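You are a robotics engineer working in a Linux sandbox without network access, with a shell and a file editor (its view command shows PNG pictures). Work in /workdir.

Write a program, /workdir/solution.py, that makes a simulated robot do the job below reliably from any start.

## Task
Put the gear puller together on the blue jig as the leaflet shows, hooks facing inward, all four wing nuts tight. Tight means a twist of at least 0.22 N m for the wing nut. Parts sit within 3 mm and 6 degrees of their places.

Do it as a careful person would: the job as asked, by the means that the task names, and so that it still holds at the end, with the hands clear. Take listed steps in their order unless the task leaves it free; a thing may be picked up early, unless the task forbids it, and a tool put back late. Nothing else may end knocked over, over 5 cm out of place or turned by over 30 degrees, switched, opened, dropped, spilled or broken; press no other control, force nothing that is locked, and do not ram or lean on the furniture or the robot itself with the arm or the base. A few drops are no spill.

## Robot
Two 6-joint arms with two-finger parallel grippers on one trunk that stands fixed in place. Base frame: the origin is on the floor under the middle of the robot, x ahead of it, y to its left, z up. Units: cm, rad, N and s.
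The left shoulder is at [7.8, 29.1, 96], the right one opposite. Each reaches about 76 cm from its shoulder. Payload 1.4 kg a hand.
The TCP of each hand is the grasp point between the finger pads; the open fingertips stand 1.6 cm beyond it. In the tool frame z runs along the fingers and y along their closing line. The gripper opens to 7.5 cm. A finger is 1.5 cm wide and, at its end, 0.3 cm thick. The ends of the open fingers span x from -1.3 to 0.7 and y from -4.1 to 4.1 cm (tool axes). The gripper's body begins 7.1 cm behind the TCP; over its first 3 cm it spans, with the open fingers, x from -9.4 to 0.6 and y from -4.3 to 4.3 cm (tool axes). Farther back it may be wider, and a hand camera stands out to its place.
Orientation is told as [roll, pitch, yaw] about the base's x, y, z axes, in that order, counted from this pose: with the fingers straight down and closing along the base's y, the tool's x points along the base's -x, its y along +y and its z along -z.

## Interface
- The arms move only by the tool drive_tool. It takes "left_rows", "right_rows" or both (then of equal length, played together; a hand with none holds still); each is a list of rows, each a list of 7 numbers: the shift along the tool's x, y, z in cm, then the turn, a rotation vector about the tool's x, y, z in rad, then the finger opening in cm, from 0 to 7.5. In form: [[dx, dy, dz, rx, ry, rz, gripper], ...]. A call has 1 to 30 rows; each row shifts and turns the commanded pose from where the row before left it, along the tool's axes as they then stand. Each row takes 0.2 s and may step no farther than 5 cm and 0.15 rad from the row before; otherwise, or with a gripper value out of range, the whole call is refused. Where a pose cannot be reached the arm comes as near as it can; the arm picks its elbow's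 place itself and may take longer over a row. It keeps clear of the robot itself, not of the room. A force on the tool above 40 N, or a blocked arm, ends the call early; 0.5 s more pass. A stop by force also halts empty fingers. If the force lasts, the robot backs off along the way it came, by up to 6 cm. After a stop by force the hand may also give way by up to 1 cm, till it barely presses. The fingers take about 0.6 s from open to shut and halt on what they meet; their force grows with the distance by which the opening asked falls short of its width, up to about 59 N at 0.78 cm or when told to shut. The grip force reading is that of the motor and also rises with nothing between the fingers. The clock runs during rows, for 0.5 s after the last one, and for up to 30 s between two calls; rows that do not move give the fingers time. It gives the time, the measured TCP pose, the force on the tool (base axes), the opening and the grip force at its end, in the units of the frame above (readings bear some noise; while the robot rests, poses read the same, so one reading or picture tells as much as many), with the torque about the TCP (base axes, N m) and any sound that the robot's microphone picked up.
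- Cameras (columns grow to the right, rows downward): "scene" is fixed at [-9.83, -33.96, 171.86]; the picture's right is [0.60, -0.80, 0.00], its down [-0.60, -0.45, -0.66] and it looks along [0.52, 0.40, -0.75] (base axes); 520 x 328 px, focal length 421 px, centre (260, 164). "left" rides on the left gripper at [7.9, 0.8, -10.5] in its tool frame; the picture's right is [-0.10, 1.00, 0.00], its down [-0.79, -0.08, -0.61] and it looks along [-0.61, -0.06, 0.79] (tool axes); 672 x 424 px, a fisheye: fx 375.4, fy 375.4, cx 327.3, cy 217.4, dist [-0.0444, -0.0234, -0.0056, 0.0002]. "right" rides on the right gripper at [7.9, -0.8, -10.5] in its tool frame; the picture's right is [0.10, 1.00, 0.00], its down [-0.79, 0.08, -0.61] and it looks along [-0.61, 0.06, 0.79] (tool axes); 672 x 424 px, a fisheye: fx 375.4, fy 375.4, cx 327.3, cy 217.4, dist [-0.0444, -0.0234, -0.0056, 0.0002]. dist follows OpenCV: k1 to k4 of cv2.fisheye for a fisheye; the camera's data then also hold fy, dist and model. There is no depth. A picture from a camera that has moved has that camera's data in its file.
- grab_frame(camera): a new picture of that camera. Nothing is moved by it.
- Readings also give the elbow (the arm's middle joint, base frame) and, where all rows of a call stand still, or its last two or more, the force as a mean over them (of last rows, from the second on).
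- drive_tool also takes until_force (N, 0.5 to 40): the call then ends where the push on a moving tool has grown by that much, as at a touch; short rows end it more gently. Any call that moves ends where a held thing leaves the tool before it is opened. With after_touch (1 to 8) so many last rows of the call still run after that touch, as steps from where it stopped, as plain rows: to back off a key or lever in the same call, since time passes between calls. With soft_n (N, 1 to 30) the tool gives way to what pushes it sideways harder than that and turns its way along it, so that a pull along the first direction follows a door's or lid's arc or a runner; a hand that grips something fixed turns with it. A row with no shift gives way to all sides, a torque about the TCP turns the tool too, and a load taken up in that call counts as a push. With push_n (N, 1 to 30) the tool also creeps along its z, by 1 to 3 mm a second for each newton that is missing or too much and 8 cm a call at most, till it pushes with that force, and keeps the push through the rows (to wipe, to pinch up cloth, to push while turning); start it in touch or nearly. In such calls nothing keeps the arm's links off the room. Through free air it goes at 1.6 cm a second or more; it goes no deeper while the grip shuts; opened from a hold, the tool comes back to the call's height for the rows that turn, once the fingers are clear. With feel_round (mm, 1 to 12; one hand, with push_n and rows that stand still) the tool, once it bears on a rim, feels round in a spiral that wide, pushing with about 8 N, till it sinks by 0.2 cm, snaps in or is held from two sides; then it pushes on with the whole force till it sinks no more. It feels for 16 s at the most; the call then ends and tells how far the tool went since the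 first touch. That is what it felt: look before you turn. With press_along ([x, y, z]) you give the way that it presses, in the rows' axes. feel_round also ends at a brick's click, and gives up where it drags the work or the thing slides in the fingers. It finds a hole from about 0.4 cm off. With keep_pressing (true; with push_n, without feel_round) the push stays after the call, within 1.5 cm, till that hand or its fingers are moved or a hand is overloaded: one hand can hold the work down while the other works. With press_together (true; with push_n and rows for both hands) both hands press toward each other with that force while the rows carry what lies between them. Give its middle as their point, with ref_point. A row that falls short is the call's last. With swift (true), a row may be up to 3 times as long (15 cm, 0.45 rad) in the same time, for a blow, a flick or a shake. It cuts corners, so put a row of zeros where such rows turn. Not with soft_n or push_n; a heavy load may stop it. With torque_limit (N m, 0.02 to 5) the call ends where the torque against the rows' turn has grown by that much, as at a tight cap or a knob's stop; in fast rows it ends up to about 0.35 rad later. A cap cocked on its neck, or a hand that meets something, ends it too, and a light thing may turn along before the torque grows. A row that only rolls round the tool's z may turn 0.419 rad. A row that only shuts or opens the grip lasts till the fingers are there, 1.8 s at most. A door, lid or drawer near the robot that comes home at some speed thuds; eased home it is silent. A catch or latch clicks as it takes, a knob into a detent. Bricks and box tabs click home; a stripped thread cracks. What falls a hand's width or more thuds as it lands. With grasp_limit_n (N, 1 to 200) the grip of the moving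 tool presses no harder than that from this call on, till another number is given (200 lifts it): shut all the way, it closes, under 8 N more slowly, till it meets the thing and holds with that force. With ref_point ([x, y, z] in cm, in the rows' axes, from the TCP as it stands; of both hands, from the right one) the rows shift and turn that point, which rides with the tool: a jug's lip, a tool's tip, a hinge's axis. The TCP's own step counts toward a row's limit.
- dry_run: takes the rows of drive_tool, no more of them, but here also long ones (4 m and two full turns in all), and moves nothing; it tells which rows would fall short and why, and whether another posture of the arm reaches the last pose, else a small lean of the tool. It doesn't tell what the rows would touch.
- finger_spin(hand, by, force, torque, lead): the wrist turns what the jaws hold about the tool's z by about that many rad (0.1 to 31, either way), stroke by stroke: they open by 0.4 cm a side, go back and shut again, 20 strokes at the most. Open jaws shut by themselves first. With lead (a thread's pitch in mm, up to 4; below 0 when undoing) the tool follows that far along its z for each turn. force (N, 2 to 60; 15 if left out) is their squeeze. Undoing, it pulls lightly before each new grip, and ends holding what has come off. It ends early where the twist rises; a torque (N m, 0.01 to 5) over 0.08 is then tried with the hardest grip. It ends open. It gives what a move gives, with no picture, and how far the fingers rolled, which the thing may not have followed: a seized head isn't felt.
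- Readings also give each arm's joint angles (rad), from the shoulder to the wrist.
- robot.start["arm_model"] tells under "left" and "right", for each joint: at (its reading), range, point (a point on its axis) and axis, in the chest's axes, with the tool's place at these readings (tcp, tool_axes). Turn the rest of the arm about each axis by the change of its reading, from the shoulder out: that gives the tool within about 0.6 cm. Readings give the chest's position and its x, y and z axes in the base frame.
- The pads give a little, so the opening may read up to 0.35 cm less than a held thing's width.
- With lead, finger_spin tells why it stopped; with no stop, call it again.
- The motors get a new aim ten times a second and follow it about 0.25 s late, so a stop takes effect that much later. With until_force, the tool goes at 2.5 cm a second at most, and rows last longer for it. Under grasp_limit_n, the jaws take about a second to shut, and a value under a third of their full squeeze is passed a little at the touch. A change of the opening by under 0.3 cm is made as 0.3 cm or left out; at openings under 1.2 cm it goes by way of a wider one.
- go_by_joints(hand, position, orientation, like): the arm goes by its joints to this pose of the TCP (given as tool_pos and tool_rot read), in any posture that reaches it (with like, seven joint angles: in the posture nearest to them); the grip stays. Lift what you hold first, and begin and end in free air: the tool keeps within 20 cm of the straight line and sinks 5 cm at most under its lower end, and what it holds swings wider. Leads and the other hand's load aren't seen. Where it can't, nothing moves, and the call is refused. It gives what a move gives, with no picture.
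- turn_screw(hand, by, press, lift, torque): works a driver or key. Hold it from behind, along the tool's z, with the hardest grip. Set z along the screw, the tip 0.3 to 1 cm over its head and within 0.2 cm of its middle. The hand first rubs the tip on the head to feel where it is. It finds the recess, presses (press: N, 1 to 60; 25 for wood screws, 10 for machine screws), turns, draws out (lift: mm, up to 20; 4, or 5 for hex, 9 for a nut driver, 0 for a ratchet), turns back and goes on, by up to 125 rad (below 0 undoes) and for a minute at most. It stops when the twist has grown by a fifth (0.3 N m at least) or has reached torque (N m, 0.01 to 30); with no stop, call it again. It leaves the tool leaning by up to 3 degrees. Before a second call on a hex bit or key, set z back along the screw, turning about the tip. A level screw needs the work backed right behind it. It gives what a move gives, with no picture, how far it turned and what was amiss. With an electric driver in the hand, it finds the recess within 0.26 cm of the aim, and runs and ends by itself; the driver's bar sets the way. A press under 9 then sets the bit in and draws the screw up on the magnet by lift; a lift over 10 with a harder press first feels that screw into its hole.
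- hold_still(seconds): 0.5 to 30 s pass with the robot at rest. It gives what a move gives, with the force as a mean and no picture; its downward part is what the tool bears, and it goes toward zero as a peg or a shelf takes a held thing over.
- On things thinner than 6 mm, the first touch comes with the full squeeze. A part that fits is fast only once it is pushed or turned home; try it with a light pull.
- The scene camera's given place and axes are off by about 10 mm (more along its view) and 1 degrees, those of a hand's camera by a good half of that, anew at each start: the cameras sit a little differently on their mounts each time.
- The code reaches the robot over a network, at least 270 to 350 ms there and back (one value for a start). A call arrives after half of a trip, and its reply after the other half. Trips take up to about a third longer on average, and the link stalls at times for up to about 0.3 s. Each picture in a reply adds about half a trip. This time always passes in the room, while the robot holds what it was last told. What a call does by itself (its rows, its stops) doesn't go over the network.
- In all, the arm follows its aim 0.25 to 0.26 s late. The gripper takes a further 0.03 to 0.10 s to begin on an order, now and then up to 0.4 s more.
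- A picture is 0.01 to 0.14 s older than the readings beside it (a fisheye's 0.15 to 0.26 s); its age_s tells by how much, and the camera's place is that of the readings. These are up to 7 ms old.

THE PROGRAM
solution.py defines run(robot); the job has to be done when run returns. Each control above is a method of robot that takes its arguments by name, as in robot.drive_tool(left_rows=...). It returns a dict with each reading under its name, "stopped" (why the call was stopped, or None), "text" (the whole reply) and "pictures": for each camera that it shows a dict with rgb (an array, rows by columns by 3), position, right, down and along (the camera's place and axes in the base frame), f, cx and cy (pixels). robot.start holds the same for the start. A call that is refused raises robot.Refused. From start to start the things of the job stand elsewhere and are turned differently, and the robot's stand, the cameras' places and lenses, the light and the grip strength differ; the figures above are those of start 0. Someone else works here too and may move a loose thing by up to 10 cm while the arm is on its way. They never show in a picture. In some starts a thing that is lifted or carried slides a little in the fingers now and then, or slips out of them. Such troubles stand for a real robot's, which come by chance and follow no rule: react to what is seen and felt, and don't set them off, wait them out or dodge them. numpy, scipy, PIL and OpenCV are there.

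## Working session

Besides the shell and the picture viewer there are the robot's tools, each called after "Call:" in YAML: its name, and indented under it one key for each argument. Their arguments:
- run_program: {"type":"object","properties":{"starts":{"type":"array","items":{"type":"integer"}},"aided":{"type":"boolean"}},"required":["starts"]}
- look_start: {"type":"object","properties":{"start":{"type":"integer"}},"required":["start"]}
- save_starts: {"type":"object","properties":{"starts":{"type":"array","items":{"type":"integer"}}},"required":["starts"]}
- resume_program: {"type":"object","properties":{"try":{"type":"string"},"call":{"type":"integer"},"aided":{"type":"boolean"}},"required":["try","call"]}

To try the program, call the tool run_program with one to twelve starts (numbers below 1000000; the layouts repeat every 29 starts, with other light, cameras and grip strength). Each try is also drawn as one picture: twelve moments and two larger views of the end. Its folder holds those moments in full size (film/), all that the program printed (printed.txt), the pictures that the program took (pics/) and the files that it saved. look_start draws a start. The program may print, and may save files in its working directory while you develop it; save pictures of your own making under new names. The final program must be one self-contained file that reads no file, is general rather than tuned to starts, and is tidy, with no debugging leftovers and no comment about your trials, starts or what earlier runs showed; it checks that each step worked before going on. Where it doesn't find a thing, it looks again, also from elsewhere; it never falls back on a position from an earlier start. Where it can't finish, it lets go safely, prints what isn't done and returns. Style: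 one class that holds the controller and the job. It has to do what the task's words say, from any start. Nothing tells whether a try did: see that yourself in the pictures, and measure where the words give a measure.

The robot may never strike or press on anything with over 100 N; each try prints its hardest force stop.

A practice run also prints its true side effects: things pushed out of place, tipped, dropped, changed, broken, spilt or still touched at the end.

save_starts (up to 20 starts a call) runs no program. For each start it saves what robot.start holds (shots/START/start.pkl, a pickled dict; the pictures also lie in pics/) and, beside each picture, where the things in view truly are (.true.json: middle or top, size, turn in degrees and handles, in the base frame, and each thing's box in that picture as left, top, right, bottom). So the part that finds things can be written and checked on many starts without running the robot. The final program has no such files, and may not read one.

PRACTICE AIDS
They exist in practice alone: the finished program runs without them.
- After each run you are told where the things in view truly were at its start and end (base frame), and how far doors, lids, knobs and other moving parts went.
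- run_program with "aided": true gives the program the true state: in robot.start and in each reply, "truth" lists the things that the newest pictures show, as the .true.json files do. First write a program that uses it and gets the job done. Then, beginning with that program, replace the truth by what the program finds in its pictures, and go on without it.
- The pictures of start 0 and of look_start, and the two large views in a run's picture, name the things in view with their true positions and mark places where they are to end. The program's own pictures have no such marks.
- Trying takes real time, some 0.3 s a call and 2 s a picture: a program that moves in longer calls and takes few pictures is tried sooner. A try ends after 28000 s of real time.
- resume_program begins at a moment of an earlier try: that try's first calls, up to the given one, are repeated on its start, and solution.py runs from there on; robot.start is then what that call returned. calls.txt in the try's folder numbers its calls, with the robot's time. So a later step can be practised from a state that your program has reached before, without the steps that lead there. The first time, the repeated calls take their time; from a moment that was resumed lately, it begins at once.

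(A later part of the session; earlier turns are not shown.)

```bash
cd /workdir; cat src/h_place.py
```

```text
    # ------------------------------------------------------------ placing

    def miss(self, arm, goal):
        """How far the held part is from a pose: shift and turn in the base's axes."""
        pose = self.tool(arm) @ arm.held.grip
        return np.r_[pose[:3, 3] - goal[:3, 3], rotvec(pose[:3, :3] @ goal[:3, :3].T)]

    def bearing(self, arm, joints, point, push):
        """The aim at which a point on the tool bears down with a force, but for friction."""
        return self.slack(arm, joints) - jacobian(arm, joints, point)[2] * push / 100 / STIFFNESS

    def tap(self, arm, pose, push=3.0, lift=0.25):
        """Lifts the held part a little, aims it with the wrist and lowers it onto a pose with the shoulder."""
        stance, shoulder, used = self.stance(arm), np.eye(6)[1], [1, 3, 4, 5]
        slope = jacobian(arm, stance, pose[:3, 3])
        step = np.zeros(6)
        step[used] = np.linalg.solve(slope[[0, 1, 2, 5]][:, used], -self.miss(arm, pose)[[0, 1, 2, 5]])
        friction, rest = self.friction(arm, stance), self.slack(arm, stance + step)
        pull = friction * np.clip(step / 0.002, -1, 1) * (0, 0, 0, 1, 1, 1)
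        raised = rest + shoulder * (lift / slope[2, 1] - friction[1])
        down = self.bearing(arm, stance + step, pose[:3, 3], push) + shoulder * friction[1]
        self.drive(arm, [raised - step * (1 - shoulder)] * 2 + [raised + pull] * 2
                   + [(rest + shoulder * friction[1] + down + pull) / 2, down, down])

    def shake(self, arm, count, width=0.02):
        """Offsets of the aim that circle the wrist just beyond its friction, and end in the middle."""
        angles = np.arange(count) * np.pi / 3
        ways = np.c_[np.zeros((count, 3)), np.cos(angles), np.sin(angles), np.sin(0.75 * angles)]
        return np.vstack([ways * (arm.friction + width), np.zeros(6)])

    def drag(self, move, goal):
        """Sets the held bolt or washer down aslant beside its goal, drags it till its low edge catches, and levels it."""
        arm, part, rows = move.arm, move.part, 12
        bolt, cloud, forward_way = part.kind == 'bolt', self.surroundings(), unit(np.cross(self.tool(arm)[:3, 1], Z))
        options = []
        for way in [goal[:3, :3] @ unit(np.r_[corner, 0]) for corner in hexagon(1)] if bolt else [spin[:3, :3] @ forward_way for spin in spins(4)]:
            pose = frame(goal[:3, 3] + Z * move.seat.drop + 0.22 * way, turn(np.cross(Z, way) * (-0.14 if bolt else 0.2)) @ goal[:3, :3])
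            tool = pose @ inverse(part.grip)
            if self.clearance(tool, cloud, part.width, part.width) > 0.1:
                options.append((self.strain(arm, tool[None])[0] - abs(way @ forward_way) + self.chance.normal(0, 0.3), way, pose, tool))
        cost, way, pose, tool = min(options, key=lambda option: option[0], default=[np.inf] * 4)
        if cost > 7:
            return
        self.line(arm, frame(0.45 * Z) @ tool)
        self.reach(arm, frame(0.4 * Z) @ tool, 0.12, 0.2, 0.02, 2, part.grip[:3, 3])
        self.tap(arm, pose)
        self.note('aslant', self.miss(arm, goal))
        stance = self.stance(arm)
        slope = jacobian(arm, stance, pose[:3, 3])
        step = np.linalg.solve(slope, np.r_[-0.4 * way, 0, 0, 0])
        shares = np.minimum(np.arange(1, rows + 2) / (rows - 2), 1)
        self.press_through(arm, [stance + step * share for share in shares], [-2.5 * way * share - 5 * Z for share in shares], slope)
        self.note('dragged', self.miss(arm, goal))
        here, stops = self.tool(arm) @ part.grip, []
        for k in range(1, rows + 2):
            share, spin = min(k / 6, 1), 0.1 * np.sin((k - 5) * np.pi / 3.5) * (bolt and 5 < k <= rows)
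            axes = turn(Z * spin) @ turn(rotvec(goal[:3, :3] @ here[:3, :3].T) * share) @ here[:3, :3]
            stops.append(solve(arm, frame(here[:3, 3] - Z * 0.2 * share, axes) @ inverse(part.grip), 0.0))
        if all(stop is not None for stop in stops):
            self.press_through(arm, stops, [-1.5 * way * (k < 5) - 4 * Z for k in range(rows + 1)], slope)
        self.note('levelled', self.miss(arm, goal))

    def press_through(self, arm, stops, forces, slope):
        """Pulls the joints through stances, shaking gently and pressing with forces at the point whose slope is given."""
        ways = np.clip((np.array(stops) - [self.stance(arm), *stops[:-1]]) / 0.0005, -1, 1)
        ways[:, 1] = 1
        aims = [self.slack(arm, stop) + self.friction(arm, stop) * way + slope[:3].T @ force / 100 / STIFFNESS
                for stop, way, force in zip(stops, ways, forces)]
        self.drive(arm, aims + 0.7 * self.shake(arm, len(stops) - 1, 0))

    def sink(self, arm, depth, push=4.0, width=0.015):
        """Slides the held part straight down, shaking it so that it doesn't jam."""
        tool, stance = self.tool(arm), self.stance(arm)
        count = int(np.clip(depth / 0.25, 6, 18))
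        stops = [solve(arm, frame(-Z * depth * min((k + 1) / (count - 2), 1)) @ tool, 0.0) for k in range(count + 1)]
        if any(stop is None for stop in stops):
            raise Failed('a pose is out of reach')
        point = (tool @ arm.held.grip)[:3, 3]
        pull = self.friction(arm, stance) * np.sign(stops[-1] - stance) * (0, 1, 1, 0, 0, 0)
        self.drive(arm, [self.bearing(arm, stop, point, push) + pull for stop in stops] + self.shake(arm, count, width))

    def suit_grip(self, move):
        """Picks the way round and the height to let go at that suit the part as it sits in the fingers."""
        arm, part, drop, cloud = move.arm, move.part, move.seat.drop, self.surroundings()
        shorts = [drop] if part.kind == 'nut' else np.arange(move.short, min(drop - 0.3, 0.75) + 0.01, 0.1)
        for grip in sorted((part.grip @ alike for alike in KINDS[part.kind].alike), key=lambda grip: -np.trace((move.tool @ grip)[:3, :3])):
            tool = move.pose @ inverse(grip)
            if tool[2, 2] < -0.5 and all(solve(arm, frame(Z * rise) @ tool, 0.04) is not None for rise in (shorts[0], drop + 0.8)):
                for short in shorts:
                    if self.clearance(frame(Z * short) @ tool, cloud, move.width, move.width + 0.7) > -0.1:
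                        part.grip, move.short, move.tool = grip, short, inverse(grip)
                        return
        raise Failed(f'a {part.kind} sits wrongly in the fingers')

    def line_up(self, move):
        """Brings the held part just over where it first touches, going by a view of it and the jig together; gives its goal."""
        arm, part, drop = move.arm, move.part, move.seat.drop
        self.line(arm, frame(Z * (drop + 0.8)) @ move.pose @ inverse(part.grip))
        view = self.look(arm)
        self.held_fit(view, part)
        self.suit_grip(move)
        goal = self.register(view) @ move.pose
        self.reach(arm, frame(Z * (drop + 0.35)) @ goal @ inverse(part.grip), 0.15, 0.2, 0.017, 3, part.grip[:3, 3])
        self.note('aimed', self.miss(arm, goal))
        return goal

    def entered(self, move, goal):
        """Whether the held part has sunk in below where it first touches."""
        miss = self.miss(move.arm, goal)
        return miss[2] < move.seat.drop - 0.35 and np.linalg.norm(miss[:2]) < 0.6

    def slide_home(self, move, goal):
        """Slides a part that has entered down to where it is let go; a long one may bear a little early, with one end."""
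        long, rise = move.seat.drop > 1.5, self.miss(move.arm, goal)[2]
        low = move.short if long else min(move.short, 0.4)
        for _ in range(4):
            if rise < low + 0.2:
                break
            self.sink(move.arm, rise - low)
            self.note('sunk', self.miss(move.arm, goal))
            before, rise = rise, self.miss(move.arm, goal)[2]
            if before - rise < 0.1 and rise < move.short + 0.7:
                break
        if long:
            return rise < move.short + 0.7
        return rise < move.short + 0.35 and self.seated([self.look(move.arm)], move.part, move.seat, max(rise, move.short))

    def insert(self, move):
        """Finds the hole by tapping, shaking and dragging, and slides the held part home."""
        arm = move.arm
        for attempt in range(7):
            goal = self.line_up(move)
            for again in range(1 if move.part.kind in ('bolt', 'washer') else 3):
                aim = frame(np.r_[self.chance.normal(0, min(0.02 * (attempt + again), 0.1), 2), 0]) @ goal
                self.tap(arm, frame(Z * move.seat.drop) @ aim)
                self.note('tap', self.miss(arm, goal))
                if not self.entered(move, goal):
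                    self.drive(arm, arm.aim + self.shake(arm, 9))
                    self.note('shaken', self.miss(arm, goal))
                if not self.entered(move, goal) and move.part.kind in ('bolt', 'washer'):
                    self.drag(move, aim)
                if self.entered(move, goal):
                    if self.slide_home(move, goal):
                        return
                    break
            self.lift(arm, max(move.seat.drop + 0.5 - self.miss(arm, goal)[2], 0.3), pace=0.6, learn=False)
        raise Failed(f'a {move.part.kind} would not go into its place')

    def release(self, arm, opening, lift=3.0):
        part, arm.held = arm.held, None
        part.pose = self.tool(arm) @ part.grip
        self.set_grip(arm, opening)
        self.lift(arm, lift, learn=False)

    def seat_fit(self, views, part, seat, short=0.0):
        """The best fit of a part on its seat, or a little short of it, unless one where it hangs higher is clearly better."""
        home, others = self.jig.pose @ seat.pose, self.others(views[0], part)
        start = frame(Z * short) @ home
        best = settle(views, part.shape, start, start, np.array([0.04, 0.04, 0.06 + 0.3 * short, 0.02, 0.02, 0.02]), others, (4, 3, 3, 2.5))
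        starts = [frame(Z * rise) @ home for rise in np.arange(0.3, seat.drop + 0.25, 0.3)]
        if part.kind == 'washer':
            starts += [home @ frame(Z * (seat.drop - 0.2), turn((*axis, 0))) for axis in [*ring(0.45, corners=6), *ring(0.85, corners=8)]]
        fits = [settle(views, part.shape, start, start, np.array([0.1, 0.1, 0.15, 0.08, 0.08, 0.03]), others, (4, 3, 3, 2.5)) for start in starts]
        self.note('seat', part.kind, best.match, gap(home, best.pose), 'else', *[(round(fit.match, 2), gap(home, fit.pose).round(2)) for fit in [max(fits, key=lambda fit: fit.match)]])
        best = max(best, *fits, key=lambda fit: fit.match + 0.07 * (fit is best))
        if part.kind == 'washer':
            face = carry(best.pose, np.c_[ring(0.85), np.full(28, 0.22)])
            yellow = yellowness(np.vstack([sample(colours(view), pixels_of(view, face)) for view in views]))
            best.match *= np.mean(yellow > 0.2) > 0.3
        return best

    def seated(self, views, part, seat, short=0.0):
        """Whether views show a part down on its seat, or no more than a little short of it."""
        for view in views:
            self.register(view)
        if part.kind == 'nut':
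            return self.nut_fit(views, part, seat).match > 0.45
        fit, home = self.seat_fit(views, part, seat, short), self.jig.pose @ seat.pose
        rise = fit.pose[2, 3] - home[2, 3]
        self.note('verdict', fit.match, gap(home, fit.pose))
        off = likeness(part.kind, fit.pose, frame(Z * np.clip(rise, 0, short)) @ home)
        return fit.match > 0.5 and rise < 0.74 * seat.drop and off < 0.3 + 0.01 * part.shape.radius

    def book(self, part, seat):
        """Notes that a part is on its seat.  Those that sit snugly serve from now on as landmarks."""
        part.seat, seat.part = seat, part
        if part.kind != 'nut':
            part.pose = self.jig.pose @ seat.pose
            points = carry(part.pose, part.shape.cloud)
            np.maximum.at(self.heights, cell_of(points), points[:, 2])
        if part.kind not in ('nut', 'jaw'):
            self.landmark = solid(*self.landmark.prisms, *[placed(piece, seat.pose) for piece in part.shape.prisms])

    def mount(self, move):
        """Puts the held part on its seat."""
        arm, part = move.arm, move.part
        self.suit_grip(move)
        self.hover(arm, [frame(Z * (move.seat.drop + rise)) @ move.pose @ inverse(part.grip) for rise in (3, 2, 1.2)])
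        move.arrived = True
        if part.kind == 'nut':
            return self.start_nut(move)
        self.insert(move)
        self.release(arm, part.width + 0.85)
        if not self.seated([self.look(arm)], part, move.seat):
            raise Failed(f'a {part.kind} is not on its seat')
        self.book(part, move.seat)

    def laying(self, part, pose):
        """The tool's pose that lays a held part down; higher where the fingers reach below the part."""
        tool = pose @ inverse(part.grip)
        return frame(Z * np.clip(0.05 - self.box_gap(hand_points(tool, part.width + 1), HAND[:, 3]), 0, 2)) @ tool

    def set_down(self, arm, pose):
        """Lays the held part down, and lets go once it bears on the ground."""
        part, tool = arm.held, self.laying(arm.held, pose)
        self.hover(arm, [frame(Z * rise) @ tool for rise in (3, 1.5)])
        self.touch_down(arm, tool)
        self.release(arm, part.width + 1.2, 4)
        self.lay(part)

    def confirm(self, part):
        """Checks that a part lies as it was laid down, and else looks for it."""
        with suppress(Failed):
            if not KINDS[part.kind].topple:
                part.sway = KINDS[part.kind].sway * (part.kind == 'yoke')
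                return self.relocate(self.look(self.active), part)
        self.seek(part, [middle_of(part)])

    def put_aside(self, arm):
        """Lays the held part down on the nearest free place that the arm reaches with it."""
        part, options = arm.held, []
        here, cloud = self.tool(arm) @ part.grip, self.surroundings()
        for yaw in np.arange(-3, 4) * 0.4:
            poses, tight = self.rests(part, turn(Z * yaw) @ here[:3, :3])
            costs = tight + self.strain(arm, poses @ inverse(part.grip)) + 0.1 * np.linalg.norm(poses[:, :3, 3] - here[:3, 3], axis=1)
            options += [(cost, pose) for cost, pose in zip(costs, poses) if np.isfinite(cost)]
        for _, pose in sorted(options, key=lambda option: option[0])[:200]:
            if self.clearance(frame(0.6 * Z) @ self.laying(part, pose), cloud, part.width, part.width + 1.2) > 0.25:
                return self.set_down(arm, pose)
        raise Failed('no free place was found')
```

```bash
cd /workdir; cat src/i_nut.py src/j_main.py src/z_run.py; cat dev/build.sh dev/full.py dev/hooks.py
```

```text
    # ------------------------------------------------------------ screwing

    def twist(self, arm, angle, push=2.0, step=0.14, **options):
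        """Turns the held nut clockwise about the upright through its middle, bearing down on it."""
        tool, stance = self.tool(arm), self.stance(arm)
        middle, count = (tool @ arm.held.grip)[:3, 3], int(abs(angle) / step) + 1
        stops = [solve(arm, level(*middle - Z * PITCH * part / (2 * np.pi), -part) @ frame(-middle) @ tool, 0.01)
                 for part in angle * np.arange(1, count + 1) / count]
        stops = list(takewhile(lambda stop: stop is not None and stop[2] > min(TAUT + 0.22, stance[2] - 0.03), stops))
        if not stops:
            return True
        ways = np.clip(np.diff(stops, axis=0, prepend=[stance]) / 0.003, -1, 1)
        ways[:, 1] = np.maximum(ways[:, 1], 0) + 0.3 * np.minimum(ways[:, 1], 0)
        aims = [self.bearing(arm, stop, middle, push) + self.friction(arm, stop) * way for stop, way in zip(stops, ways)]
        return self.drive(arm, aims + aims[-1:], **options)

    def wobble(self, arm):
        """How far the held nut follows a light push to either side."""
        rest, places = self.slack(arm, self.stance(arm)), []
        for side in (1, -1):
            self.drive(arm, [rest + np.eye(6)[4] * side * (arm.friction + 0.03)] * 2)
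            places.append((self.tool(arm) @ arm.held.grip)[:3, 3])
        return np.linalg.norm(places[1] - places[0])

    def start_nut(self, move):
        """Sets the held nut on its bolt and turns it till the thread has taken."""
        arm, nut, drop = move.arm, move.part, move.seat.drop
        for attempt in range(6):
            goal = self.line_up(move)
            for _ in range(4):
                self.tap(arm, frame(Z * drop) @ goal)
                self.note('tap', self.miss(arm, goal))
                if np.linalg.norm(self.miss(arm, goal)[:2]) < 0.1:
                    break
            self.book(nut, move.seat)
            self.twist(arm, np.pi, 4)
            self.note('twisted', self.miss(arm, goal))
            wobble = self.wobble(arm)
            self.note('wobble', wobble)
            if wobble < 0.5:
                return self.release(arm, move.width + 1.3, OVER_WINGS)
            self.twist(arm, -np.pi - 0.5, 0)
            nut.seat = move.seat.part = None
            self.lift(arm, 1)
            self.hover(arm, [frame(Z * (drop + rise)) @ move.pose @ inverse(nut.grip) for rise in (2, 1.2)])
        raise Failed('a nut would not take to its thread')

    def nut_fit(self, views, nut, seat):
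        """Fits a nut on its bolt to views: it can only be turned and stand higher or lower."""
        home, others, fits = self.jig.pose @ seat.pose, self.others(views[0], nut), []
        yaw, rise = heading(nut.pose) - heading(home), np.clip(nut.pose[2, 3] - home[2, 3], 0, seat.drop)
        for starts in ([(yaw, rise), (yaw + 0.2, rise), (yaw - 0.2, rise)], product(np.arange(12) * NOTCH, (0.1, 0.45, 0.8))):
            for start in (home @ level(0, 0, rise, yaw) for yaw, rise in starts):
                fits.append(settle(views, nut.shape, start, start, np.array([0.04, 0.04, 0.2, 0.01, 0.01, 0.15]), others))
            fit = max(fits, key=lambda fit: fit.match)
            if fit.match > 0.55:
                break
        self.note('nut', fit.match, gap(home, fit.pose), 'off', gap(nut.pose, fit.pose))
        nut.pose = fit.pose
        return fit

    def find_nut(self, nut):
        """Looks at the nut under the hand.  Gives how high it stands over its seat."""
        view = self.look(self.active)
        slip, fit = self.register(view), self.nut_fit([view], nut, nut.seat)
        if fit.match < 0.35:
            raise Failed('a nut is not on its bolt')
        nut.pose = slip @ fit.pose
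        return fit.pose[2, 3] - (self.jig.pose @ nut.seat.pose)[2, 3]

    def swing(self, arm, nut, goal, opening):
        """Takes the open fingers over a nut's wings and down to a grip on it."""
        middle, tool, above = nut.pose[:3, 3], self.tool(arm), frame(Z * OVER_WINGS) @ goal
        if self.active is not arm or np.linalg.norm(tool[:3, 3] - above[:3, 3]) > 3:
            self.hover(arm, [frame(Z) @ above, above], opening)
        else:
            rolled = (self.stance(arm)[5] - postures(arm, goal, -1)[5]) * -arm.signs[5]
            angle = rolled + wrap(np.arctan2(*goal[1::-1, 1]) - np.arctan2(*tool[1::-1, 1]) - rolled)
            count = int(abs(angle) / 0.27) + 1
            self.line(arm, *[level(*middle, -angle * k / count) @ frame(-middle) @ above for k in range(count)[::-1]], grips=opening)
        self.reach(arm, above, 0.3, 0.8, 0.07, 2)
        self.line(arm, goal)
        miss = self.reach(arm, goal, 0.2, 0.17, 0.04)
        self.note('swung', miss, gap(goal, self.tool(arm)))
        if miss > 3:
            raise Failed('the fingers did not get round a nut')

    def torque(self, arm):
        """The reading of the clockwise twist, which holds some of the wrist's friction."""
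        return self.now[arm.name + '_moment'][2]

    def pull_up(self, arm, idle):
        """Turns a nut that has begun to bind on in small steps.  Gives the greatest twist that it took, over that of running free."""
        twist = self.torque(arm) - idle
        with suppress(Failed):
            for _ in range(6):
                if twist < TIGHT + 0.08:
                    self.twist(arm, 0.09, step=0.03)
                    self.note('proof', self.now[arm.name + '_moment'], idle)
                    twist = max(twist, self.torque(arm) - idle)
        return twist

    def tighten(self, nut):
        """Runs a nut down its bolt, stroke by stroke, and pulls it tight."""
        grips, idle = grips_of('nut'), 0.1
        poses, costs, free = self.turning(nut, nut.seat, 0.05)
        worth = free - 0.8 * (costs + grips.costs)
        side = np.argmax(np.maximum(worth.max(2), -20).mean(0) + [arm is self.active for arm in self.arms])
        arm, free, worth, onward = self.arms[side], free[:, side], worth[:, side], worth[:, side].max(1)
        for stroke in range(60):
            if stroke % 3 == 0:
                self.anchor(self.active, self.active.aim)
            rise = self.find_nut(nut)
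            notch = np.argmin([abs(wrap(heading(pose) - heading(nut.pose))) for pose in poses])
            goals = level(*nut.pose[:3, 3], heading(nut.pose)) @ grips.tools
            options = [(worth[notch, k] - free[notch, k] + steps + max(onward[(notch + steps) % len(poses)], -20), k, steps)
                       for k in np.flatnonzero(np.isfinite(worth[notch])) for steps in range(1, free[notch, k] + 1)
                       if all(solve(arm, frame(Z * lift) @ goals[k], 0.04) is not None for lift in (0, OVER_WINGS))]
            if not options:
                raise Failed('no grip on a nut was found')
            _, k, steps = max(options)
            self.note('stroke', stroke, arm.name, steps, grips.widths[k], grips.costs[k], np.degrees(np.arcsin(-goals[k][2, 0])))
            self.swing(arm, nut, goals[k], grips.widths[k] + 1.3)
            self.shut(arm, nut, grips.widths[k], 35 if grips.widths[k] < 3 else 200)
            freely = self.twist(arm, steps * NOTCH, step=0.14 if rise > 0.2 else 0.09, torque_limit=0.3)
            self.note('twisted', freely, self.now[arm.name + '_moment'], self.miss(arm, nut.pose))
            if rise > 0.2:
                idle = np.clip((idle + self.torque(arm)) / 2, 0.1, 0.25)
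            tight = not (freely and self.torque(arm) < idle + 0.12) and self.pull_up(arm, idle) > TIGHT
            self.release(arm, grips.widths[k] + 1.3, OVER_WINGS)
            if tight and self.find_nut(nut) < 0.2:
                nut.seat.tight = True
                return self.lift(arm, 2)
        raise Failed('a nut did not get tight')

    # ------------------------------------------------------------ the job

    def free_hand(self):
        """Empties the working hand safely and lifts it clear.  Returns whether it laid a part down."""
        arm, laid = self.active, False
        for _ in range(3):
            if arm.held is not None and arm.held.seat is None and self.opening(arm) > 0.1:
                arm.held.width = self.opening(arm)
                with suppress(Failed):
                    self.lift(arm, max(PLATE + 8 - self.tool(arm)[2, 3], 1), pace=0.8)
                    self.put_aside(arm)
                    laid = True
        arm.held = None
        with suppress(Failed):
            self.set_grip(arm, np.clip(self.opening(arm) + 0.8, 1.5, 7.5))
            self.lift(arm, max(PLATE + 9 - self.tool(arm)[2, 3], 0.5))
        return laid

    def recover(self, part, seat=None):
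        """After a mishap, frees the hand and finds the part again; first of all on its seat, if it may be there."""
        if self.free_hand():
            return self.confirm(part)
        places = [np.r_[carry(self.tool(self.active), Z)[:2], PLATE], middle_of(part)]
        near = np.linalg.norm(places[0] - places[1]) < 10
        if seat is None and near:
            with suppress(Failed):
                return self.relocate(self.look(self.active), part, 0.62)
        if seat is not None:
            part.seat = seat.part = None
            views = self.inspect((self.jig.pose @ seat.pose)[:3, 3])
            if views and self.seated(views, part, seat):
                return self.book(part, seat)
            if views and part.kind != 'nut' and (fit := self.seat_fit(views, part, seat)).match > 0.55:
                part.pose, part.sway = fit.pose, KINDS[part.kind].sway
                return
        self.seek(part, places[:1] if near else places)

    def advance(self, seat):
        """Makes the next move toward filling a seat."""
        move = self.next_move(seat)
        arm, part, start = move.arm, move.part, move.part.pose
        self.note('=== move', seat.kind, part.kind, move.arm.name, bool(move.seat), move.cost, part.pose[:3, 3].round(1).tolist(),
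                  np.degrees(np.arcsin(-(part.pose @ move.tool)[2, 0])), move.width, self.now['time_s'])
        try:
            if not self.take(move):
                return
            if move.seat:
                return self.mount(move)
            self.set_down(arm, move.pose)
            self.confirm(part)
        except Failed as trouble:
            self.note('!! trouble', trouble)
            self.setbacks += [(arm, start @ move.tool), (arm, move.pose @ move.tool)]
            self.recover(part, move.seat if move.arrived else None)

    def fill(self, seat):
        """Works till a seat has its part, and a nut is tight."""
        self.setbacks, surveys, begun = [], 0, self.now['time_s']
        while self.now['time_s'] < begun + 1500:
            try:
                if seat.part is None:
                    self.advance(seat)
                elif seat.kind == 'nut' and not seat.tight:
                    self.tighten(seat.part)
                else:
                    return
            except Failed as trouble:
                self.note('!! trouble', trouble)
                if seat.part is not None:
                    self.setbacks.append((self.active, self.tool(self.active)))
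                    self.recover(seat.part, seat)
                elif (surveys := surveys + 1) < 3:
                    self.parts = [part for part in self.parts if part.seat is not None]
                    self.search()
                else:
                    raise
        raise Failed(f'a {seat.kind} could not be put in its place')

    def work(self):
        try:
            self.get_ready()
            for seat in self.seats:
                self.fill(seat)
        except Failed as trouble:
            undone = [seat.kind for seat in self.seats if seat.part is None or seat.kind == 'nut' and not seat.tight]
            print(f'Not finished, because {trouble}. Still to be fitted: {", ".join(undone)}.')
            if self.active:
                self.free_hand()
        with suppress(Failed):
            self.park(self.active)


def run(robot):
    Assembler(robot).work()
#!/bin/bash
# usage: build.sh [experiment.py]
cd /workdir
if [ -n "$1" ]; then cat src/[a-y]_*.py dev/hooks.py dev/aid.py $1 > solution.py; else cat src/*.py > solution.py; fi
python3 -m py_compile solution.py && wc -l solution.py
LIMIT=85
class Full(Dev):
    def fill(s,seat):
        k=s.seats.index(seat); dump(s,f's{k}'); s.save(); say('######## seat',k,seat.kind,'t',s.now['time_s'],'cpu',round(time.process_time()),'real',round((time.time()-T_START)/60,1))
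        super().fill(seat)
    def get_ready(s):
        super().get_ready()
        for p in s.parts: say('part',p.kind,p.pose[:3,3].round(1),'up',fmt(float(p.pose[2,2])),'merit',fmt(p.merit))
def run(robot):
    j=Full(robot)
    try: j.work(); say('END',j.now['time_s'],'cpu',time.process_time(),'real',round((time.time()-T_START)/60,1))
    except Exception: say(traceback.format_exc()); print('crashed')
    finally: j.save()


import pickle, time
cv2.setNumThreads(1)
np.set_printoptions(precision=2, suppress=True, linewidth=200)
T_START=time.time(); LIMIT=60
class Spy:
    def __init__(s, robot):
        s.r=robot; s.start=robot.start; s.Refused=robot.Refused; s.log=[]; s.n=0; s.job=None; s.last=robot.start
    def __getattr__(s, name):
        f=getattr(s.r,name)
        def call(**k):
            if time.time()-T_START>LIMIT*60: raise TimeoutError('dev limit')
            r=f(**k); s.n+=1; s.last=r
            if r.get('stopped') or any('out of reach' in key for key in r): say('!!',s.n,name,r.get('stopped'),[r[t] for t in r if 'out of reach' in t])
            snd=[l for l in r['text'].split('\n') if 'sound' in l or 'hear' in l or 'micro' in l]
            if snd: say('!! sound',s.n,snd)
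            return r
        return call
import builtins,sys,traceback
def say(*a):
    with open('log.txt','a') as f: builtins.print(*a,file=f)
def fmt(x):
    if isinstance(x,np.ndarray) and x.shape==(6,): return '[%5.1f %5.1f %5.1f |%5.1f %5.1f %5.1f]'%(*x[:3]*10,*np.degrees(x[3:]))
    if isinstance(x,np.ndarray) and x.shape==(3,): return '[%5.1f %5.1f %5.1f]'%(*x*10,)
    if isinstance(x,float): return '%.2f'%x
    return str(x)
class Dev(Assembler):
    def note(s,*a):
        say(s.robot.n,*map(fmt,a))
        if s.log and s.log[-1]['kind']=='pic' and 'tag' not in s.log[-1]: s.log[-1]['tag']=a[0]
    def __init__(s, robot):
        spy=Spy(robot); super().__init__(spy); s.log=[]; s.t0=time.time()
    def look(s, arm, *a, **k):
        v=super().look(arm,*a,**k); r=s.robot.last; pic=dict(r['pictures'][arm.name])
        pic['rgb']=cv2.imencode('.jpg',pic['rgb'],[cv2.IMWRITE_JPEG_QUALITY,97,cv2.IMWRITE_JPEG_SAMPLING_FACTOR,cv2.IMWRITE_JPEG_SAMPLING_FACTOR_444])[1]
        v.n=s.robot.n
        s.log.append(dict(kind='pic',n=s.robot.n,h=arm.name,pic=pic,truth=r.get('truth'),t=s.now['time_s'],q=v.joints,aim=arm.aim.copy(),op=v.opening,pose=v.pose.copy(),error=arm.error.copy(),
            white=arm.white,jig=s.jig.pose,parts=[(p.kind,p.pose,p.grip if p is arm.held else None,p.seat is not None) for p in s.parts]))
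        return v
    def drive(s, arm, aims, *a, **k):
        q0=s.joints(arm); ok=super().drive(arm,aims,*a,**k)
        s.log.append(dict(kind='move',n=s.robot.n,h=arm.name,q0=q0,aim=arm.aim.copy(),q=s.joints(arm),t=s.now['time_s'],F=s.now[arm.name+'_ft_force'],M=s.now[arm.name+'_moment'],op=s.opening(arm),ff=s.now[arm.name+'_finger_force']))
        return ok
    def save(s):
        st={k:v for k,v in s.robot.start.items()}
        pickle.dump(dict(start=st,log=s.log),open('log.pkl','wb'))
```

```bash
cd /workdir; cat dev/det.py dev/st.py dev/sub.py; ls runs | tail -30; ls tmp/det*.pkl
```

```text
exec(open('/workdir/dev/data.py').read())
def mosaic(j,V,sc=0.125):
    c=j.jig.pose[:3,3]
    xs,ys=np.arange(c[0]+32,c[0]-28,-sc),np.arange(c[1]+56,c[1]-62,-sc)
    cells=np.stack(np.meshgrid(xs,ys,[75.0],indexing='ij'),-1)[:,:,0]
    im=np.zeros(cells.shape,np.uint8); best=np.full(cells.shape[:2],1e9)
    for v in V:
        at=pixels_of(v,cells); d=np.linalg.norm(cells-v.pose[:3,3],axis=-1)+1e9*(sample(v.usable,at,cv2.INTER_NEAREST)==0)
        d=np.linalg.norm((cells-v.pose[:3,3])[...,:2],axis=-1)+d*0.3
        m=d<best; im[m]=(255*(sample(v.raw,at)[m]/255)**0.75)[:,::-1]; best[m]=d[m]
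    px=lambda p:np.round(np.c_[(ys[0]-p[:,1])/sc,(xs[0]-p[:,0])/sc]).astype(int)
    for t in j.fixtures+j.parts:
        col={'bolt':(0,255,0),'nut':(255,0,255),'jaw':(0,255,255),'yoke':(255,255,0)}.get(t.kind,(255,255,255))
        for pr in t.shape.prisms[:1 if t in j.fixtures else 9]:
            cv2.polylines(im,[cv2.convexHull(px(carry(t.pose,pr.corners)).astype(np.int32))],True,col,1)
    b,h=j.boxes[-4]; cv2.polylines(im,[px(carry(b,[(-h[0],-h[1],-13),(-h[0],h[1],-13)])).astype(np.int32)],False,(0,0,255),1)
    return im
NAMES={'link bolt':'bolt','wing nut':'nut','puller link':'link','brass washer':'washer','puller jaw':'jaw','puller yoke':'yoke'}
def run(s,verbose=False):
    j,V,T=survey(s); t=time.time(); notes=[]
    j.note=lambda *a:notes.append(' '.join(map(str,a)))
    for v in V[4:20]:
        f=j.jig_fit(v,0.3)
        if f: j.sightings.append(Item(arm=v.arm,joints=v.joints,camera=inverse(f.pose)@v.pose,doubt=f.doubt+np.diag(np.repeat([0.06,0.002],3)**2)))
    j.sharpen(V); j.chart(V); t1=time.time(); j.find_parts(V); t2=time.time()
    out=f'{s}: t {t1-t:.0f}+{t2-t1:.0f} n{len(j.sightings)} '+notes[0]+' missing '+str({k:j.missing(k) for k in KINDS if j.missing(k)})
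    for tr in T:
        k=NAMES.get(tr['name'])
        if k:
            ds=[(np.linalg.norm((carry(p.pose,(p.shape.cloud.min(0)+p.shape.cloud.max(0))/2)-tr['centre'])*(1,1,3)),p) for p in j.parts if p.kind==k]
            d,p=min(ds,key=lambda x:x[0],default=(99,None))
            tilt=p and np.degrees(np.arccos(p.pose[2,2]))
            if d>4.5 or abs(tilt-tr['tilt'])>8: out+=f"\n   ?? {k} {tr['centre']} t{tr['tilt']} d={d:.1f} tilt={tilt}"
    out+='\n   '+' '.join(f"{k}:"+','.join('%.2f'%p.merit for p in j.parts if p.kind==k) for k in KINDS)
    print(out,flush=True)
    if verbose: print('\n'.join(n for n in notes if n.startswith('ident')))
    cv2.imwrite(f'/workdir/tmp/det{s}.png',mosaic(j,V))
    pickle.dump(dict(errors=[a.error for a in j.arms],fixtures=[f.pose for f in j.fixtures],parts=[(p.kind,p.pose,p.sway) for p in j.parts],boxes=j.boxes,top=j.top,heights=j.heights),open(f'/workdir/tmp/det{s}.pkl','wb'))
    return j,V
if __name__=='__main__':
    cv2.setNumThreads(1)
    for s in sys.argv[1:]: run(int(s),len(sys.argv)<4)
exec(open('/workdir/dev/data.py').read())
say=print
class Dev(Assembler):
    def note(s,*a): pass
Spy=lambda r:r
exec(open('/workdir/dev/aid.py').read())
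def state(run,st):
    D=loadrun(run); j=load(Item(start=D['start']),f'/workdir/runs/{run}/state_{st}.pkl'); return j
def ang(T): return round(np.degrees(np.arcsin(-T[2,0])))
def sub(p,*pairs):
    s=open(p).read()
    for a,b in zip(pairs[::2],pairs[1::2]):
        assert s.count(a)==1,(p,a,s.count(a))
        s=s.replace(a,b)
    open(p,'w').write(s)
032_start48
032_start51
032_start53
032_start54
033_start0
033_start2
033_start4
034_start61
034_start66
034_start67
034_start68
034_start71
034_start73
034_start76
034_start77
034_start82
034_start83
034_start85
035_start100
035_start101
035_start103
035_start88
035_start89
035_start90
035_start92
035_start93
035_start94
035_start95
035_start98
035_start99
tmp/det0.pkl
tmp/det1.pkl
tmp/det10.pkl
tmp/det11.pkl
tmp/det12.pkl
tmp/det13.pkl
tmp/det14.pkl
tmp/det15.pkl
tmp/det16.pkl
tmp/det17.pkl
tmp/det18.pkl
tmp/det19.pkl
tmp/det2.pkl
tmp/det20.pkl
tmp/det21.pkl
tmp/det23.pkl
tmp/det25.pkl
tmp/det26.pkl
tmp/det27.pkl
tmp/det28.pkl
tmp/det3.pkl
tmp/det4.pkl
tmp/det5.pkl
tmp/det6.pkl
tmp/det7.pkl
tmp/det8.pkl
tmp/det9.pkl
```

```bash
cd /workdir; for r in runs/035_*; do echo "== $r"; grep -E '!!|END' $r/log.txt | cut -c1-150; done
```

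```text
== runs/035_start100
!! 761 drive_tool stopped in row 3 (right hand): the torque grew by the amount asked; the commanded pose is now the measured one []
!! 897 drive_tool stopped in row 23 (left hand): the torque grew by the amount asked; the commanded pose is now the measured one []
!! 1181 drive_tool stopped in row 28 (right hand): the torque grew by the amount asked; the commanded pose is now the measured one []
END 2476.3 cpu 152.912900601 real 54.4
== runs/035_start101
!! 689 drive_tool stopped in row 2 (left hand): the force on the tool passed its limit at 40 N (the readings are from after the stop); the commanded p
690 !! trouble the arm was stopped
868 !! trouble a nut is not on its bolt
!! 910 drive_tool stopped in row 10 (left hand): the torque grew by the amount asked; the commanded pose is now the measured one []
978 !! trouble the fingers did not get round a nut
994 !! trouble the fingers did not get round a nut
1011 !! trouble the fingers did not get round a nut
1067 !! trouble the fingers did not get round a nut
!! 1130 drive_tool stopped in row 6 (left hand): the torque grew by the amount asked; the commanded pose is now the measured one []
!! 1383 drive_tool stopped in row 5 (right hand): the held thing left the tool; the commanded pose is now the measured one []
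!! 1394 drive_tool stopped in row 12 (right hand): the torque grew by the amount asked; the commanded pose is now the measured one []
END 2797.2 cpu 117.425354225 real 57.3
== runs/035_start103
858 !! trouble the fingers did not get round a nut
979 !! trouble the fingers did not get round a nut
1064 !! trouble the fingers did not get round a nut
1090 !! trouble the fingers did not get round a nut
1107 !! trouble the fingers did not get round a nut
END 2382.6 cpu 112.737244742 real 50.9
== runs/035_start88
352 !! trouble a jaw is not where it was
367 !! trouble no jaw is at hand
419 !! trouble no jaw is at hand
471 !! trouble no jaw is at hand
END 803.5 cpu 76.849848956 real 14.0
== runs/035_start89
601 !! trouble a nut was missed
662 !! trouble the fingers did not get round a nut
!! 765 drive_tool stopped in row 4 (right hand): the torque grew by the amount asked; the commanded pose is now the measured one []
823 !! trouble the fingers did not get round a nut
!! 963 drive_tool stopped in row 6 (right hand): the torque grew by the amount asked; the commanded pose is now the measured one []
!! 1222 drive_tool stopped in row 10 (left hand): the torque grew by the amount asked; the commanded pose is now the measured one []
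END 2519.9 cpu 85.141221729 real 54.7
== runs/035_start90
549 !! trouble a washer is not on its seat
584 !! trouble a washer is not on its seat
641 !! trouble a nut was missed
!! 789 drive_tool stopped in row 3 (left hand): the torque grew by the amount asked; the commanded pose is now the measured one []
!! 921 drive_tool stopped in row 2 (right hand): the force on the tool passed its limit at 40 N (the readings are from after the stop); the commanded 
922 !! trouble the arm was stopped
!! 1045 drive_tool stopped in row 21 (left hand): the torque grew by the amount asked; the commanded pose is now the measured one []
!! 1188 drive_tool stopped in row 5 (left hand): the torque grew by the amount asked; the commanded pose is now the measured one []
END 2531.2 cpu 121.259185548 real 53.0
== runs/035_start92
!! 705 drive_tool stopped in row 9 (right hand): the torque grew by the amount asked; the commanded pose is now the measured one []
738 !! trouble a nut sits wrongly in the fingers
849 !! trouble the fingers did not get round a nut
891 !! trouble the fingers did not get round a nut
!! 956 drive_tool stopped in row 3 (left hand): the torque grew by the amount asked; the commanded pose is now the measured one []
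END 2409.7 cpu 103.351365092 real 52.3
== runs/035_start93
!! 142 drive_tool stopped in row 3 (right hand): the force on the tool passed its limit at 40 N (the readings are from after the stop); the commanded 
143 !! trouble the arm was stopped
!! 782 drive_tool stopped in row 9 (right hand): the torque grew by the amount asked; the commanded pose is now the measured one []
!! 980 drive_tool stopped in row 3 (left hand): the torque grew by the amount asked; the commanded pose is now the measured one []
!! 1111 drive_tool stopped in row 9 (left hand): the torque grew by the amount asked; the commanded pose is now the measured one []
!! 1223 drive_tool stopped in row 30 (right hand): the torque grew by the amount asked; the commanded pose is now the measured one []
END 2469.6 cpu 82.131873664 real 51.1
== runs/035_start94
628 !! trouble a washer would not go into its place
651 !! trouble a washer was missed
662 !! trouble a washer was missed
677 !! trouble a washer was missed
692 !! trouble a washer was missed
705 !! trouble a washer was missed
717 !! trouble a washer was missed
733 !! trouble a washer was missed
745 !! trouble a washer was missed
756 !! trouble a washer was missed
!! 772 drive_tool stopped in row 11 (left hand): the held thing left the tool; the commanded pose is now the measured one []
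!! sound 772 ['heard: thud']
773 !! trouble a washer slipped
!! 1002 drive_tool stopped in row 6 (left hand): the torque grew by the amount asked; the commanded pose is now the measured one []
!! 1012 drive_tool stopped in row 3 (left hand): the torque grew by the amount asked; the commanded pose is now the measured one []
1147 !! trouble a nut is not where it was
1264 !! trouble the fingers did not get round a nut
!! 1437 drive_tool stopped in row 17 (left hand): the torque grew by the amount asked; the commanded pose is now the measured one []
END 2828.3 cpu 120.725474893 real 57.6
== runs/035_start95
!! 95 drive_tool stopped in row 7 (left hand): the held thing left the tool; the commanded pose is now the measured one []
96 !! trouble a yoke slipped
328 !! trouble the fingers did not get round a yoke
!! 394 drive_tool stopped in row 4 (left hand): the held thing left the tool; the commanded pose is now the measured one []
395 !! trouble a jaw slipped
597 !! trouble a washer is not where it was
!! 904 drive_tool stopped in row 13 (left hand): the torque grew by the amount asked; the commanded pose is now the measured one []
!! 1121 drive_tool stopped in row 11 (left hand): the torque grew by the amount asked; the commanded pose is now the measured one []
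END 2812.2 cpu 130.290314927 real 57.4
== runs/035_start98
!! 689 drive_tool stopped in row 9 (left hand): the torque grew by the amount asked; the commanded pose is now the measured one []
END 2234.2 cpu 90.219273468 real 50.4
== runs/035_start99
285 !! trouble the fingers did not get round a jaw
!! 324 drive_tool stopped in row 7 (left hand): the held thing left the tool; the commanded pose is now the measured one []
325 !! trouble a jaw slipped
END 2300.0 cpu 86.341632064 real 51.5
```

```bash
cd /workdir; for r in runs/035_*; do echo "== $r"; grep -E 'proof|######## seat 1[789] |######## seat 20' $r/log.txt | cut -c1-100 | sed -e 's/######## seat/\n  S/' -e 's/nut t.*//' -e 's/proof//' | tr '\n' ' ' | sed -e 's/  S/\n  S/g'; echo; done
```

```text
== runs/035_start100
763  [0.07, 0.04, 0.58] 0.10 899  [-0.16, 0.01, 0.44] 0.10 900  [-0.12, -0.03, 0.49] 0.10  
  S 17   
  S 18  1183  [-0.04, 0.02, 0.45] 0.10 1184  [0.0, -0.09, 0.45] 0.10 1185  [-0.08, 0.03, 0.54] 0.10 
== runs/035_start101
912  [-0.03, -0.28, 0.47] 0.10 913  [0.07, -0.28, 0.54] 0.10 1132  [-0.01, -0.16, 0.45] 0.10 1133  [-0.04, -0.11, 0.52] 0.10  
  S 17  1246  [0.02, 0.01, 0.35] 0.10 1247  [-0.06, 0.07, 0.41] 0.10 1248  [-0.01, 0.11, 0.46] 0.10 1249  [0.07, 0.24, 0.47] 0.10 1250  [0.0, 0.09, 0.52] 0.10  
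  S 18  1382  [0.07, -0.01, 0.22] 0.13 1396  [0.01, -0.17, 0.54] 0.13 
== runs/035_start103
783  [0.14, 0.33, 0.37] 0.10 784  [-0.03, 0.11, 0.4] 0.10 785  [0.01, 0.12, 0.43] 0.10 786  [0.03, 0.24, 0.47] 0.10 787  [0.0, 0.23, 0.5] 0.10  
  S 17   
  S 18  1126  [-0.1, 0.09, 0.31] 0.10 1127  [-0.1, 0.27, 0.35] 0.10 1128  [-0.01, 0.33, 0.42] 0.10 1129  [0.13, 0.34, 0.52] 0.10 
== runs/035_start88

== runs/035_start89
767  [-0.03, 0.22, 0.51] 0.10 965  [0.03, 0.02, 0.47] 0.10 966  [0.23, 0.14, 0.54] 0.10  
  S 17  1085  [0.0, 0.11, 0.29] 0.10 1086  [0.12, 0.18, 0.35] 0.10 1087  [0.11, 0.21, 0.39] 0.10 1088  [0.12, 0.23, 0.45] 0.10 1089  [0.09, 0.19, 0.26] 0.10 1090  [0.13, 0.19, 0.24] 0.10  
  S 18  1224  [-0.09, -0.2, 0.56] 0.13 
== runs/035_start90
781  [0.09, 0.01, 0.26] 0.10 781  [0.09, 0.01, 0.26] 0.10 781  [0.09, 0.01, 0.26] 0.10 781  [0.09, 0.01, 0.26] 0.10 781  [0.09, 0.01, 0.26] 0.10 781  [0.09, 0.01, 0.26] 0.10 791  [0.05, -0.14, 0.5] 0.10 907  [0.06, 0.11, 0.42] 0.10 908  [0.08, 0.17, 0.5] 0.10  
  S 17  1047  [0.0, -0.11, 0.49] 0.10  
  S 18  1190  [0.05, 0.45, 0.75] 0.10 
== runs/035_start92
707  [0.04, 0.27, 0.58] 0.10 958  [0.14, 0.32, 0.49] 0.11  
  S 17  1071  [0.3, -0.02, 0.45] 0.11 1072  [0.37, -0.02, 0.52] 0.11  
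  S 18  
== runs/035_start93
784  [0.12, 0.05, 0.51] 0.10 982  [0.09, 0.12, 0.51] 0.10  
  S 17  1099  [-0.01, 0.0, 0.2] 0.10 1100  [0.0, -0.02, 0.22] 0.10 1101  [0.0, 0.03, 0.29] 0.10 1102  [0.04, 0.04, 0.26] 0.10 1103  [0.02, 0.04, 0.21] 0.10 1104  [0.03, 0.01, 0.19] 0.10 1113  [-0.08, -0.13, 0.48] 0.10  
  S 18  1225  [0.41, -0.18, 0.51] 0.10 
== runs/035_start94
1004  [0.03, 0.03, 0.52] 0.10 1014  [0.2, 0.12, 0.73] 0.10 1135  [-0.04, -0.05, 0.38] 0.10 1136  [0.04, 0.15, 0.43] 0.10 1137  [-0.12, -0.11, 0.44] 0.10 1138  [0.04, 0.06, 0.48] 0.10  
  S 17   
  S 18  1439  [-0.17, -0.06, 0.53] 0.10 
== runs/035_start95
906  [0.05, -0.31, 0.49] 0.11 1123  [0.16, -0.17, 0.52] 0.10  
  S 17  1268  [0.01, 0.09, 0.37] 0.10 1269  [-0.04, 0.08, 0.47] 0.10 1270  [-0.08, 0.12, 0.52] 0.10  
  S 18  1389  [-0.1, -0.03, 0.32] 0.11 1390  [-0.13, -0.02, 0.35] 0.11 1391  [-0.03, 0.02, 0.36] 0.11 1392  [-0.01, 0.01, 0.47] 0.11 1393  [0.03, 0.03, 0.35] 0.11 1394  [0.05, 0.05, 0.35] 0.11 
== runs/035_start98
674  [-0.03, -0.12, 0.24] 0.10 675  [0.0, -0.06, 0.18] 0.10 676  [-0.02, -0.09, 0.19] 0.10 677  [0.02, -0.04, 0.14] 0.10 678  [0.01, -0.07, 0.17] 0.10 679  [0.03, -0.01, 0.14] 0.10 691  [0.02, -0.15, 0.45] 0.10 692  [-0.01, -0.14, 0.51] 0.10 803  [-0.05, -0.1, 0.45] 0.10 804  [0.0, -0.04, 0.44] 0.10 805  [-0.03, -0.01, 0.54] 0.10  
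  S 17  912  [-0.1, -0.05, 0.38] 0.10 913  [-0.02, -0.01, 0.38] 0.10 914  [-0.07, 0.01, 0.41] 0.10 915  [0.0, 0.07, 0.46] 0.10 916  [0.03, 0.12, 0.48] 0.10  
  S 18  1055  [0.15, 0.13, 0.35] 0.10 1056  [0.17, 0.25, 0.41] 0.10 1057  [0.17, 0.13, 0.43] 0.10 1058  [0.14, 0.16, 0.47] 0.10 1059  [0.13, 0.14, 0.53] 0.10 
== runs/035_start99
818  [0.06, -0.06, 0.34] 0.10 819  [0.07, -0.04, 0.42] 0.10 820  [0.1, 0.06, 0.46] 0.10 821  [0.09, 0.1, 0.48] 0.10  
  S 17   
  S 18  1072  [0.0, -0.04, 0.36] 0.10 1073  [-0.01, -0.02, 0.34] 0.10 1074  [-0.04, 0.1, 0.43] 0.10 1075  [-0.12, 0.19, 0.48] 0.10 
```

```bash
cd /workdir; cat dev/data.py; cat dev/aid.py
```

```text
exec(open('/workdir/dev/lib.py').read())
RUNS={int(r.split('start')[1]):r.split('/')[-1] for r in sorted(glob.glob('/workdir/runs/02[345]_*'))}
def survey(s):
    run=RUNS[s]; d=loadrun(run); j=Assembler(Item(start=d['start'])); A={a.name:a for a in j.arms}
    (j.arms[0].error,j.arms[1].error),j.jig.pose=pickle.load(open(f'/workdir/runs/{run}/cal.pkl','rb'))
    j.note=lambda *a:None
    views=[];T={}
    for e in d['pics']:
        p=dict(e['pic']);p['rgb']=rgb(e); v=j.view_of(A[e['h']],p,e['q'],e['op']); v.raw=p['rgb']; v.tag=e.get('tag'); views.append(v)
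        for t in e['truth'] or (): T[(t['name'],tuple(np.round(np.array(t['centre'])/1.0)))]=t
    return j,views,list(T.values())
def job(s,views=False):
    """a job with the detector's saved findings"""
    if views: j,V,T=survey(s)
    else: j=Assembler(Item(start=pickle.load(open(f'/workdir/shots/{s}/start.pkl','rb')))) if 0 else Assembler(Item(start=loadrun(RUNS[s])['start'])); V=None
    d=pickle.load(open(f'/workdir/tmp/det{s}.pkl','rb')); j.note=lambda *a:None
    for a,e in zip(j.arms,d['errors']): a.error=e
    j.jig.pose=d['fixtures'][0]; j.fixtures[1:]=[Item(kind=k,shape=sh,pose=p) for (k,sh),p in zip(BOARDS.items(),d['fixtures'][1:])]
    j.parts=[Item(kind=k,shape=KINDS[k].shape,pose=p,sway=w,grip=None,seat=None,merit=0.6) for k,p,w in d['parts']]
    j.boxes,j.top,j.heights=j.stand+d['boxes'][-4:],d['top'],d['heights']; j.leaflet=d['boxes'][-4][0]
    for v in V or (): v.pose,v.tool=j.camera(v.arm,v.joints),tool_at(v.arm,v.joints)
    return (j,V) if views else j

def dump(j,name):
    """the job's state, for resume_program"""
    idx=lambda L,x: None if x is None else next(k for k,y in enumerate(L) if y is x)
    d=dict(arms=[{k:v for k,v in vars(a).items() if k!='held'} for a in j.arms],held=[idx(j.parts,a.held) for a in j.arms],active=idx(j.arms,j.active),
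      fixtures=[f.pose for f in j.fixtures],boxes=j.boxes,stand=j.stand,leaflet=j.leaflet,top=j.top,heights=None if j.heights is None else j.heights.astype(np.float32),
      parts=[{**{k:v for k,v in vars(p).items() if k!='shape'},'seat':idx(j.seats,p.seat)} for p in j.parts],tight=[s.tight for s in j.seats],n=j.robot.n)
    pickle.dump(d,open(f'state_{name}.pkl','wb')); say('STATE',name,j.robot.n)
def load(robot,path,cls=None):
    d=pickle.load(open(path,'rb')); j=(cls or Dev).__new__(cls or Dev)
    j.robot=Spy(robot); j.robot.n=d['n']; j.now=robot.start; j.log=[]; j.t0=time.time()
    j.arms=[Item(**a,held=None) for a in d['arms']]; j.active=None if d['active'] is None else j.arms[d['active']]
    j.jig=Item(kind='jig',shape=jig_shape(),pose=d['fixtures'][0]); j.seats=seats(); j.sightings=[]
    for k in ('boxes','stand','leaflet','top','heights'): setattr(j,k,d[k])
    j.fixtures=[j.jig]+[Item(kind=k,shape=s,pose=p) for (k,s),p in zip(BOARDS.items(),d['fixtures'][1:])]
    j.parts=[Item(**p,shape=KINDS[p['kind']].shape) for p in d['parts']]
    for p in j.parts:
        if p.seat is not None: p.seat=j.seats[p.seat]; p.seat.part=p
    for s,t in zip(j.seats,d['tight']): s.tight=t
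    for a,h in zip(j.arms,d['held']): a.held=None if h is None else j.parts[h]
    return j
_load=load
def load(robot,path,cls=None):
    j=_load(robot,path,cls); j.landmark,j.setbacks,j.chance=j.jig.shape,[],np.random.default_rng(0)
    stand=Assembler(Item(start=pickle.load(open('/workdir/shots/0/start.pkl','rb')))).stand; j.boxes=stand+j.boxes[len(j.stand):]; j.stand=stand
    for seat in j.seats:
        if seat.part: j.book(seat.part,seat)
    return j
```

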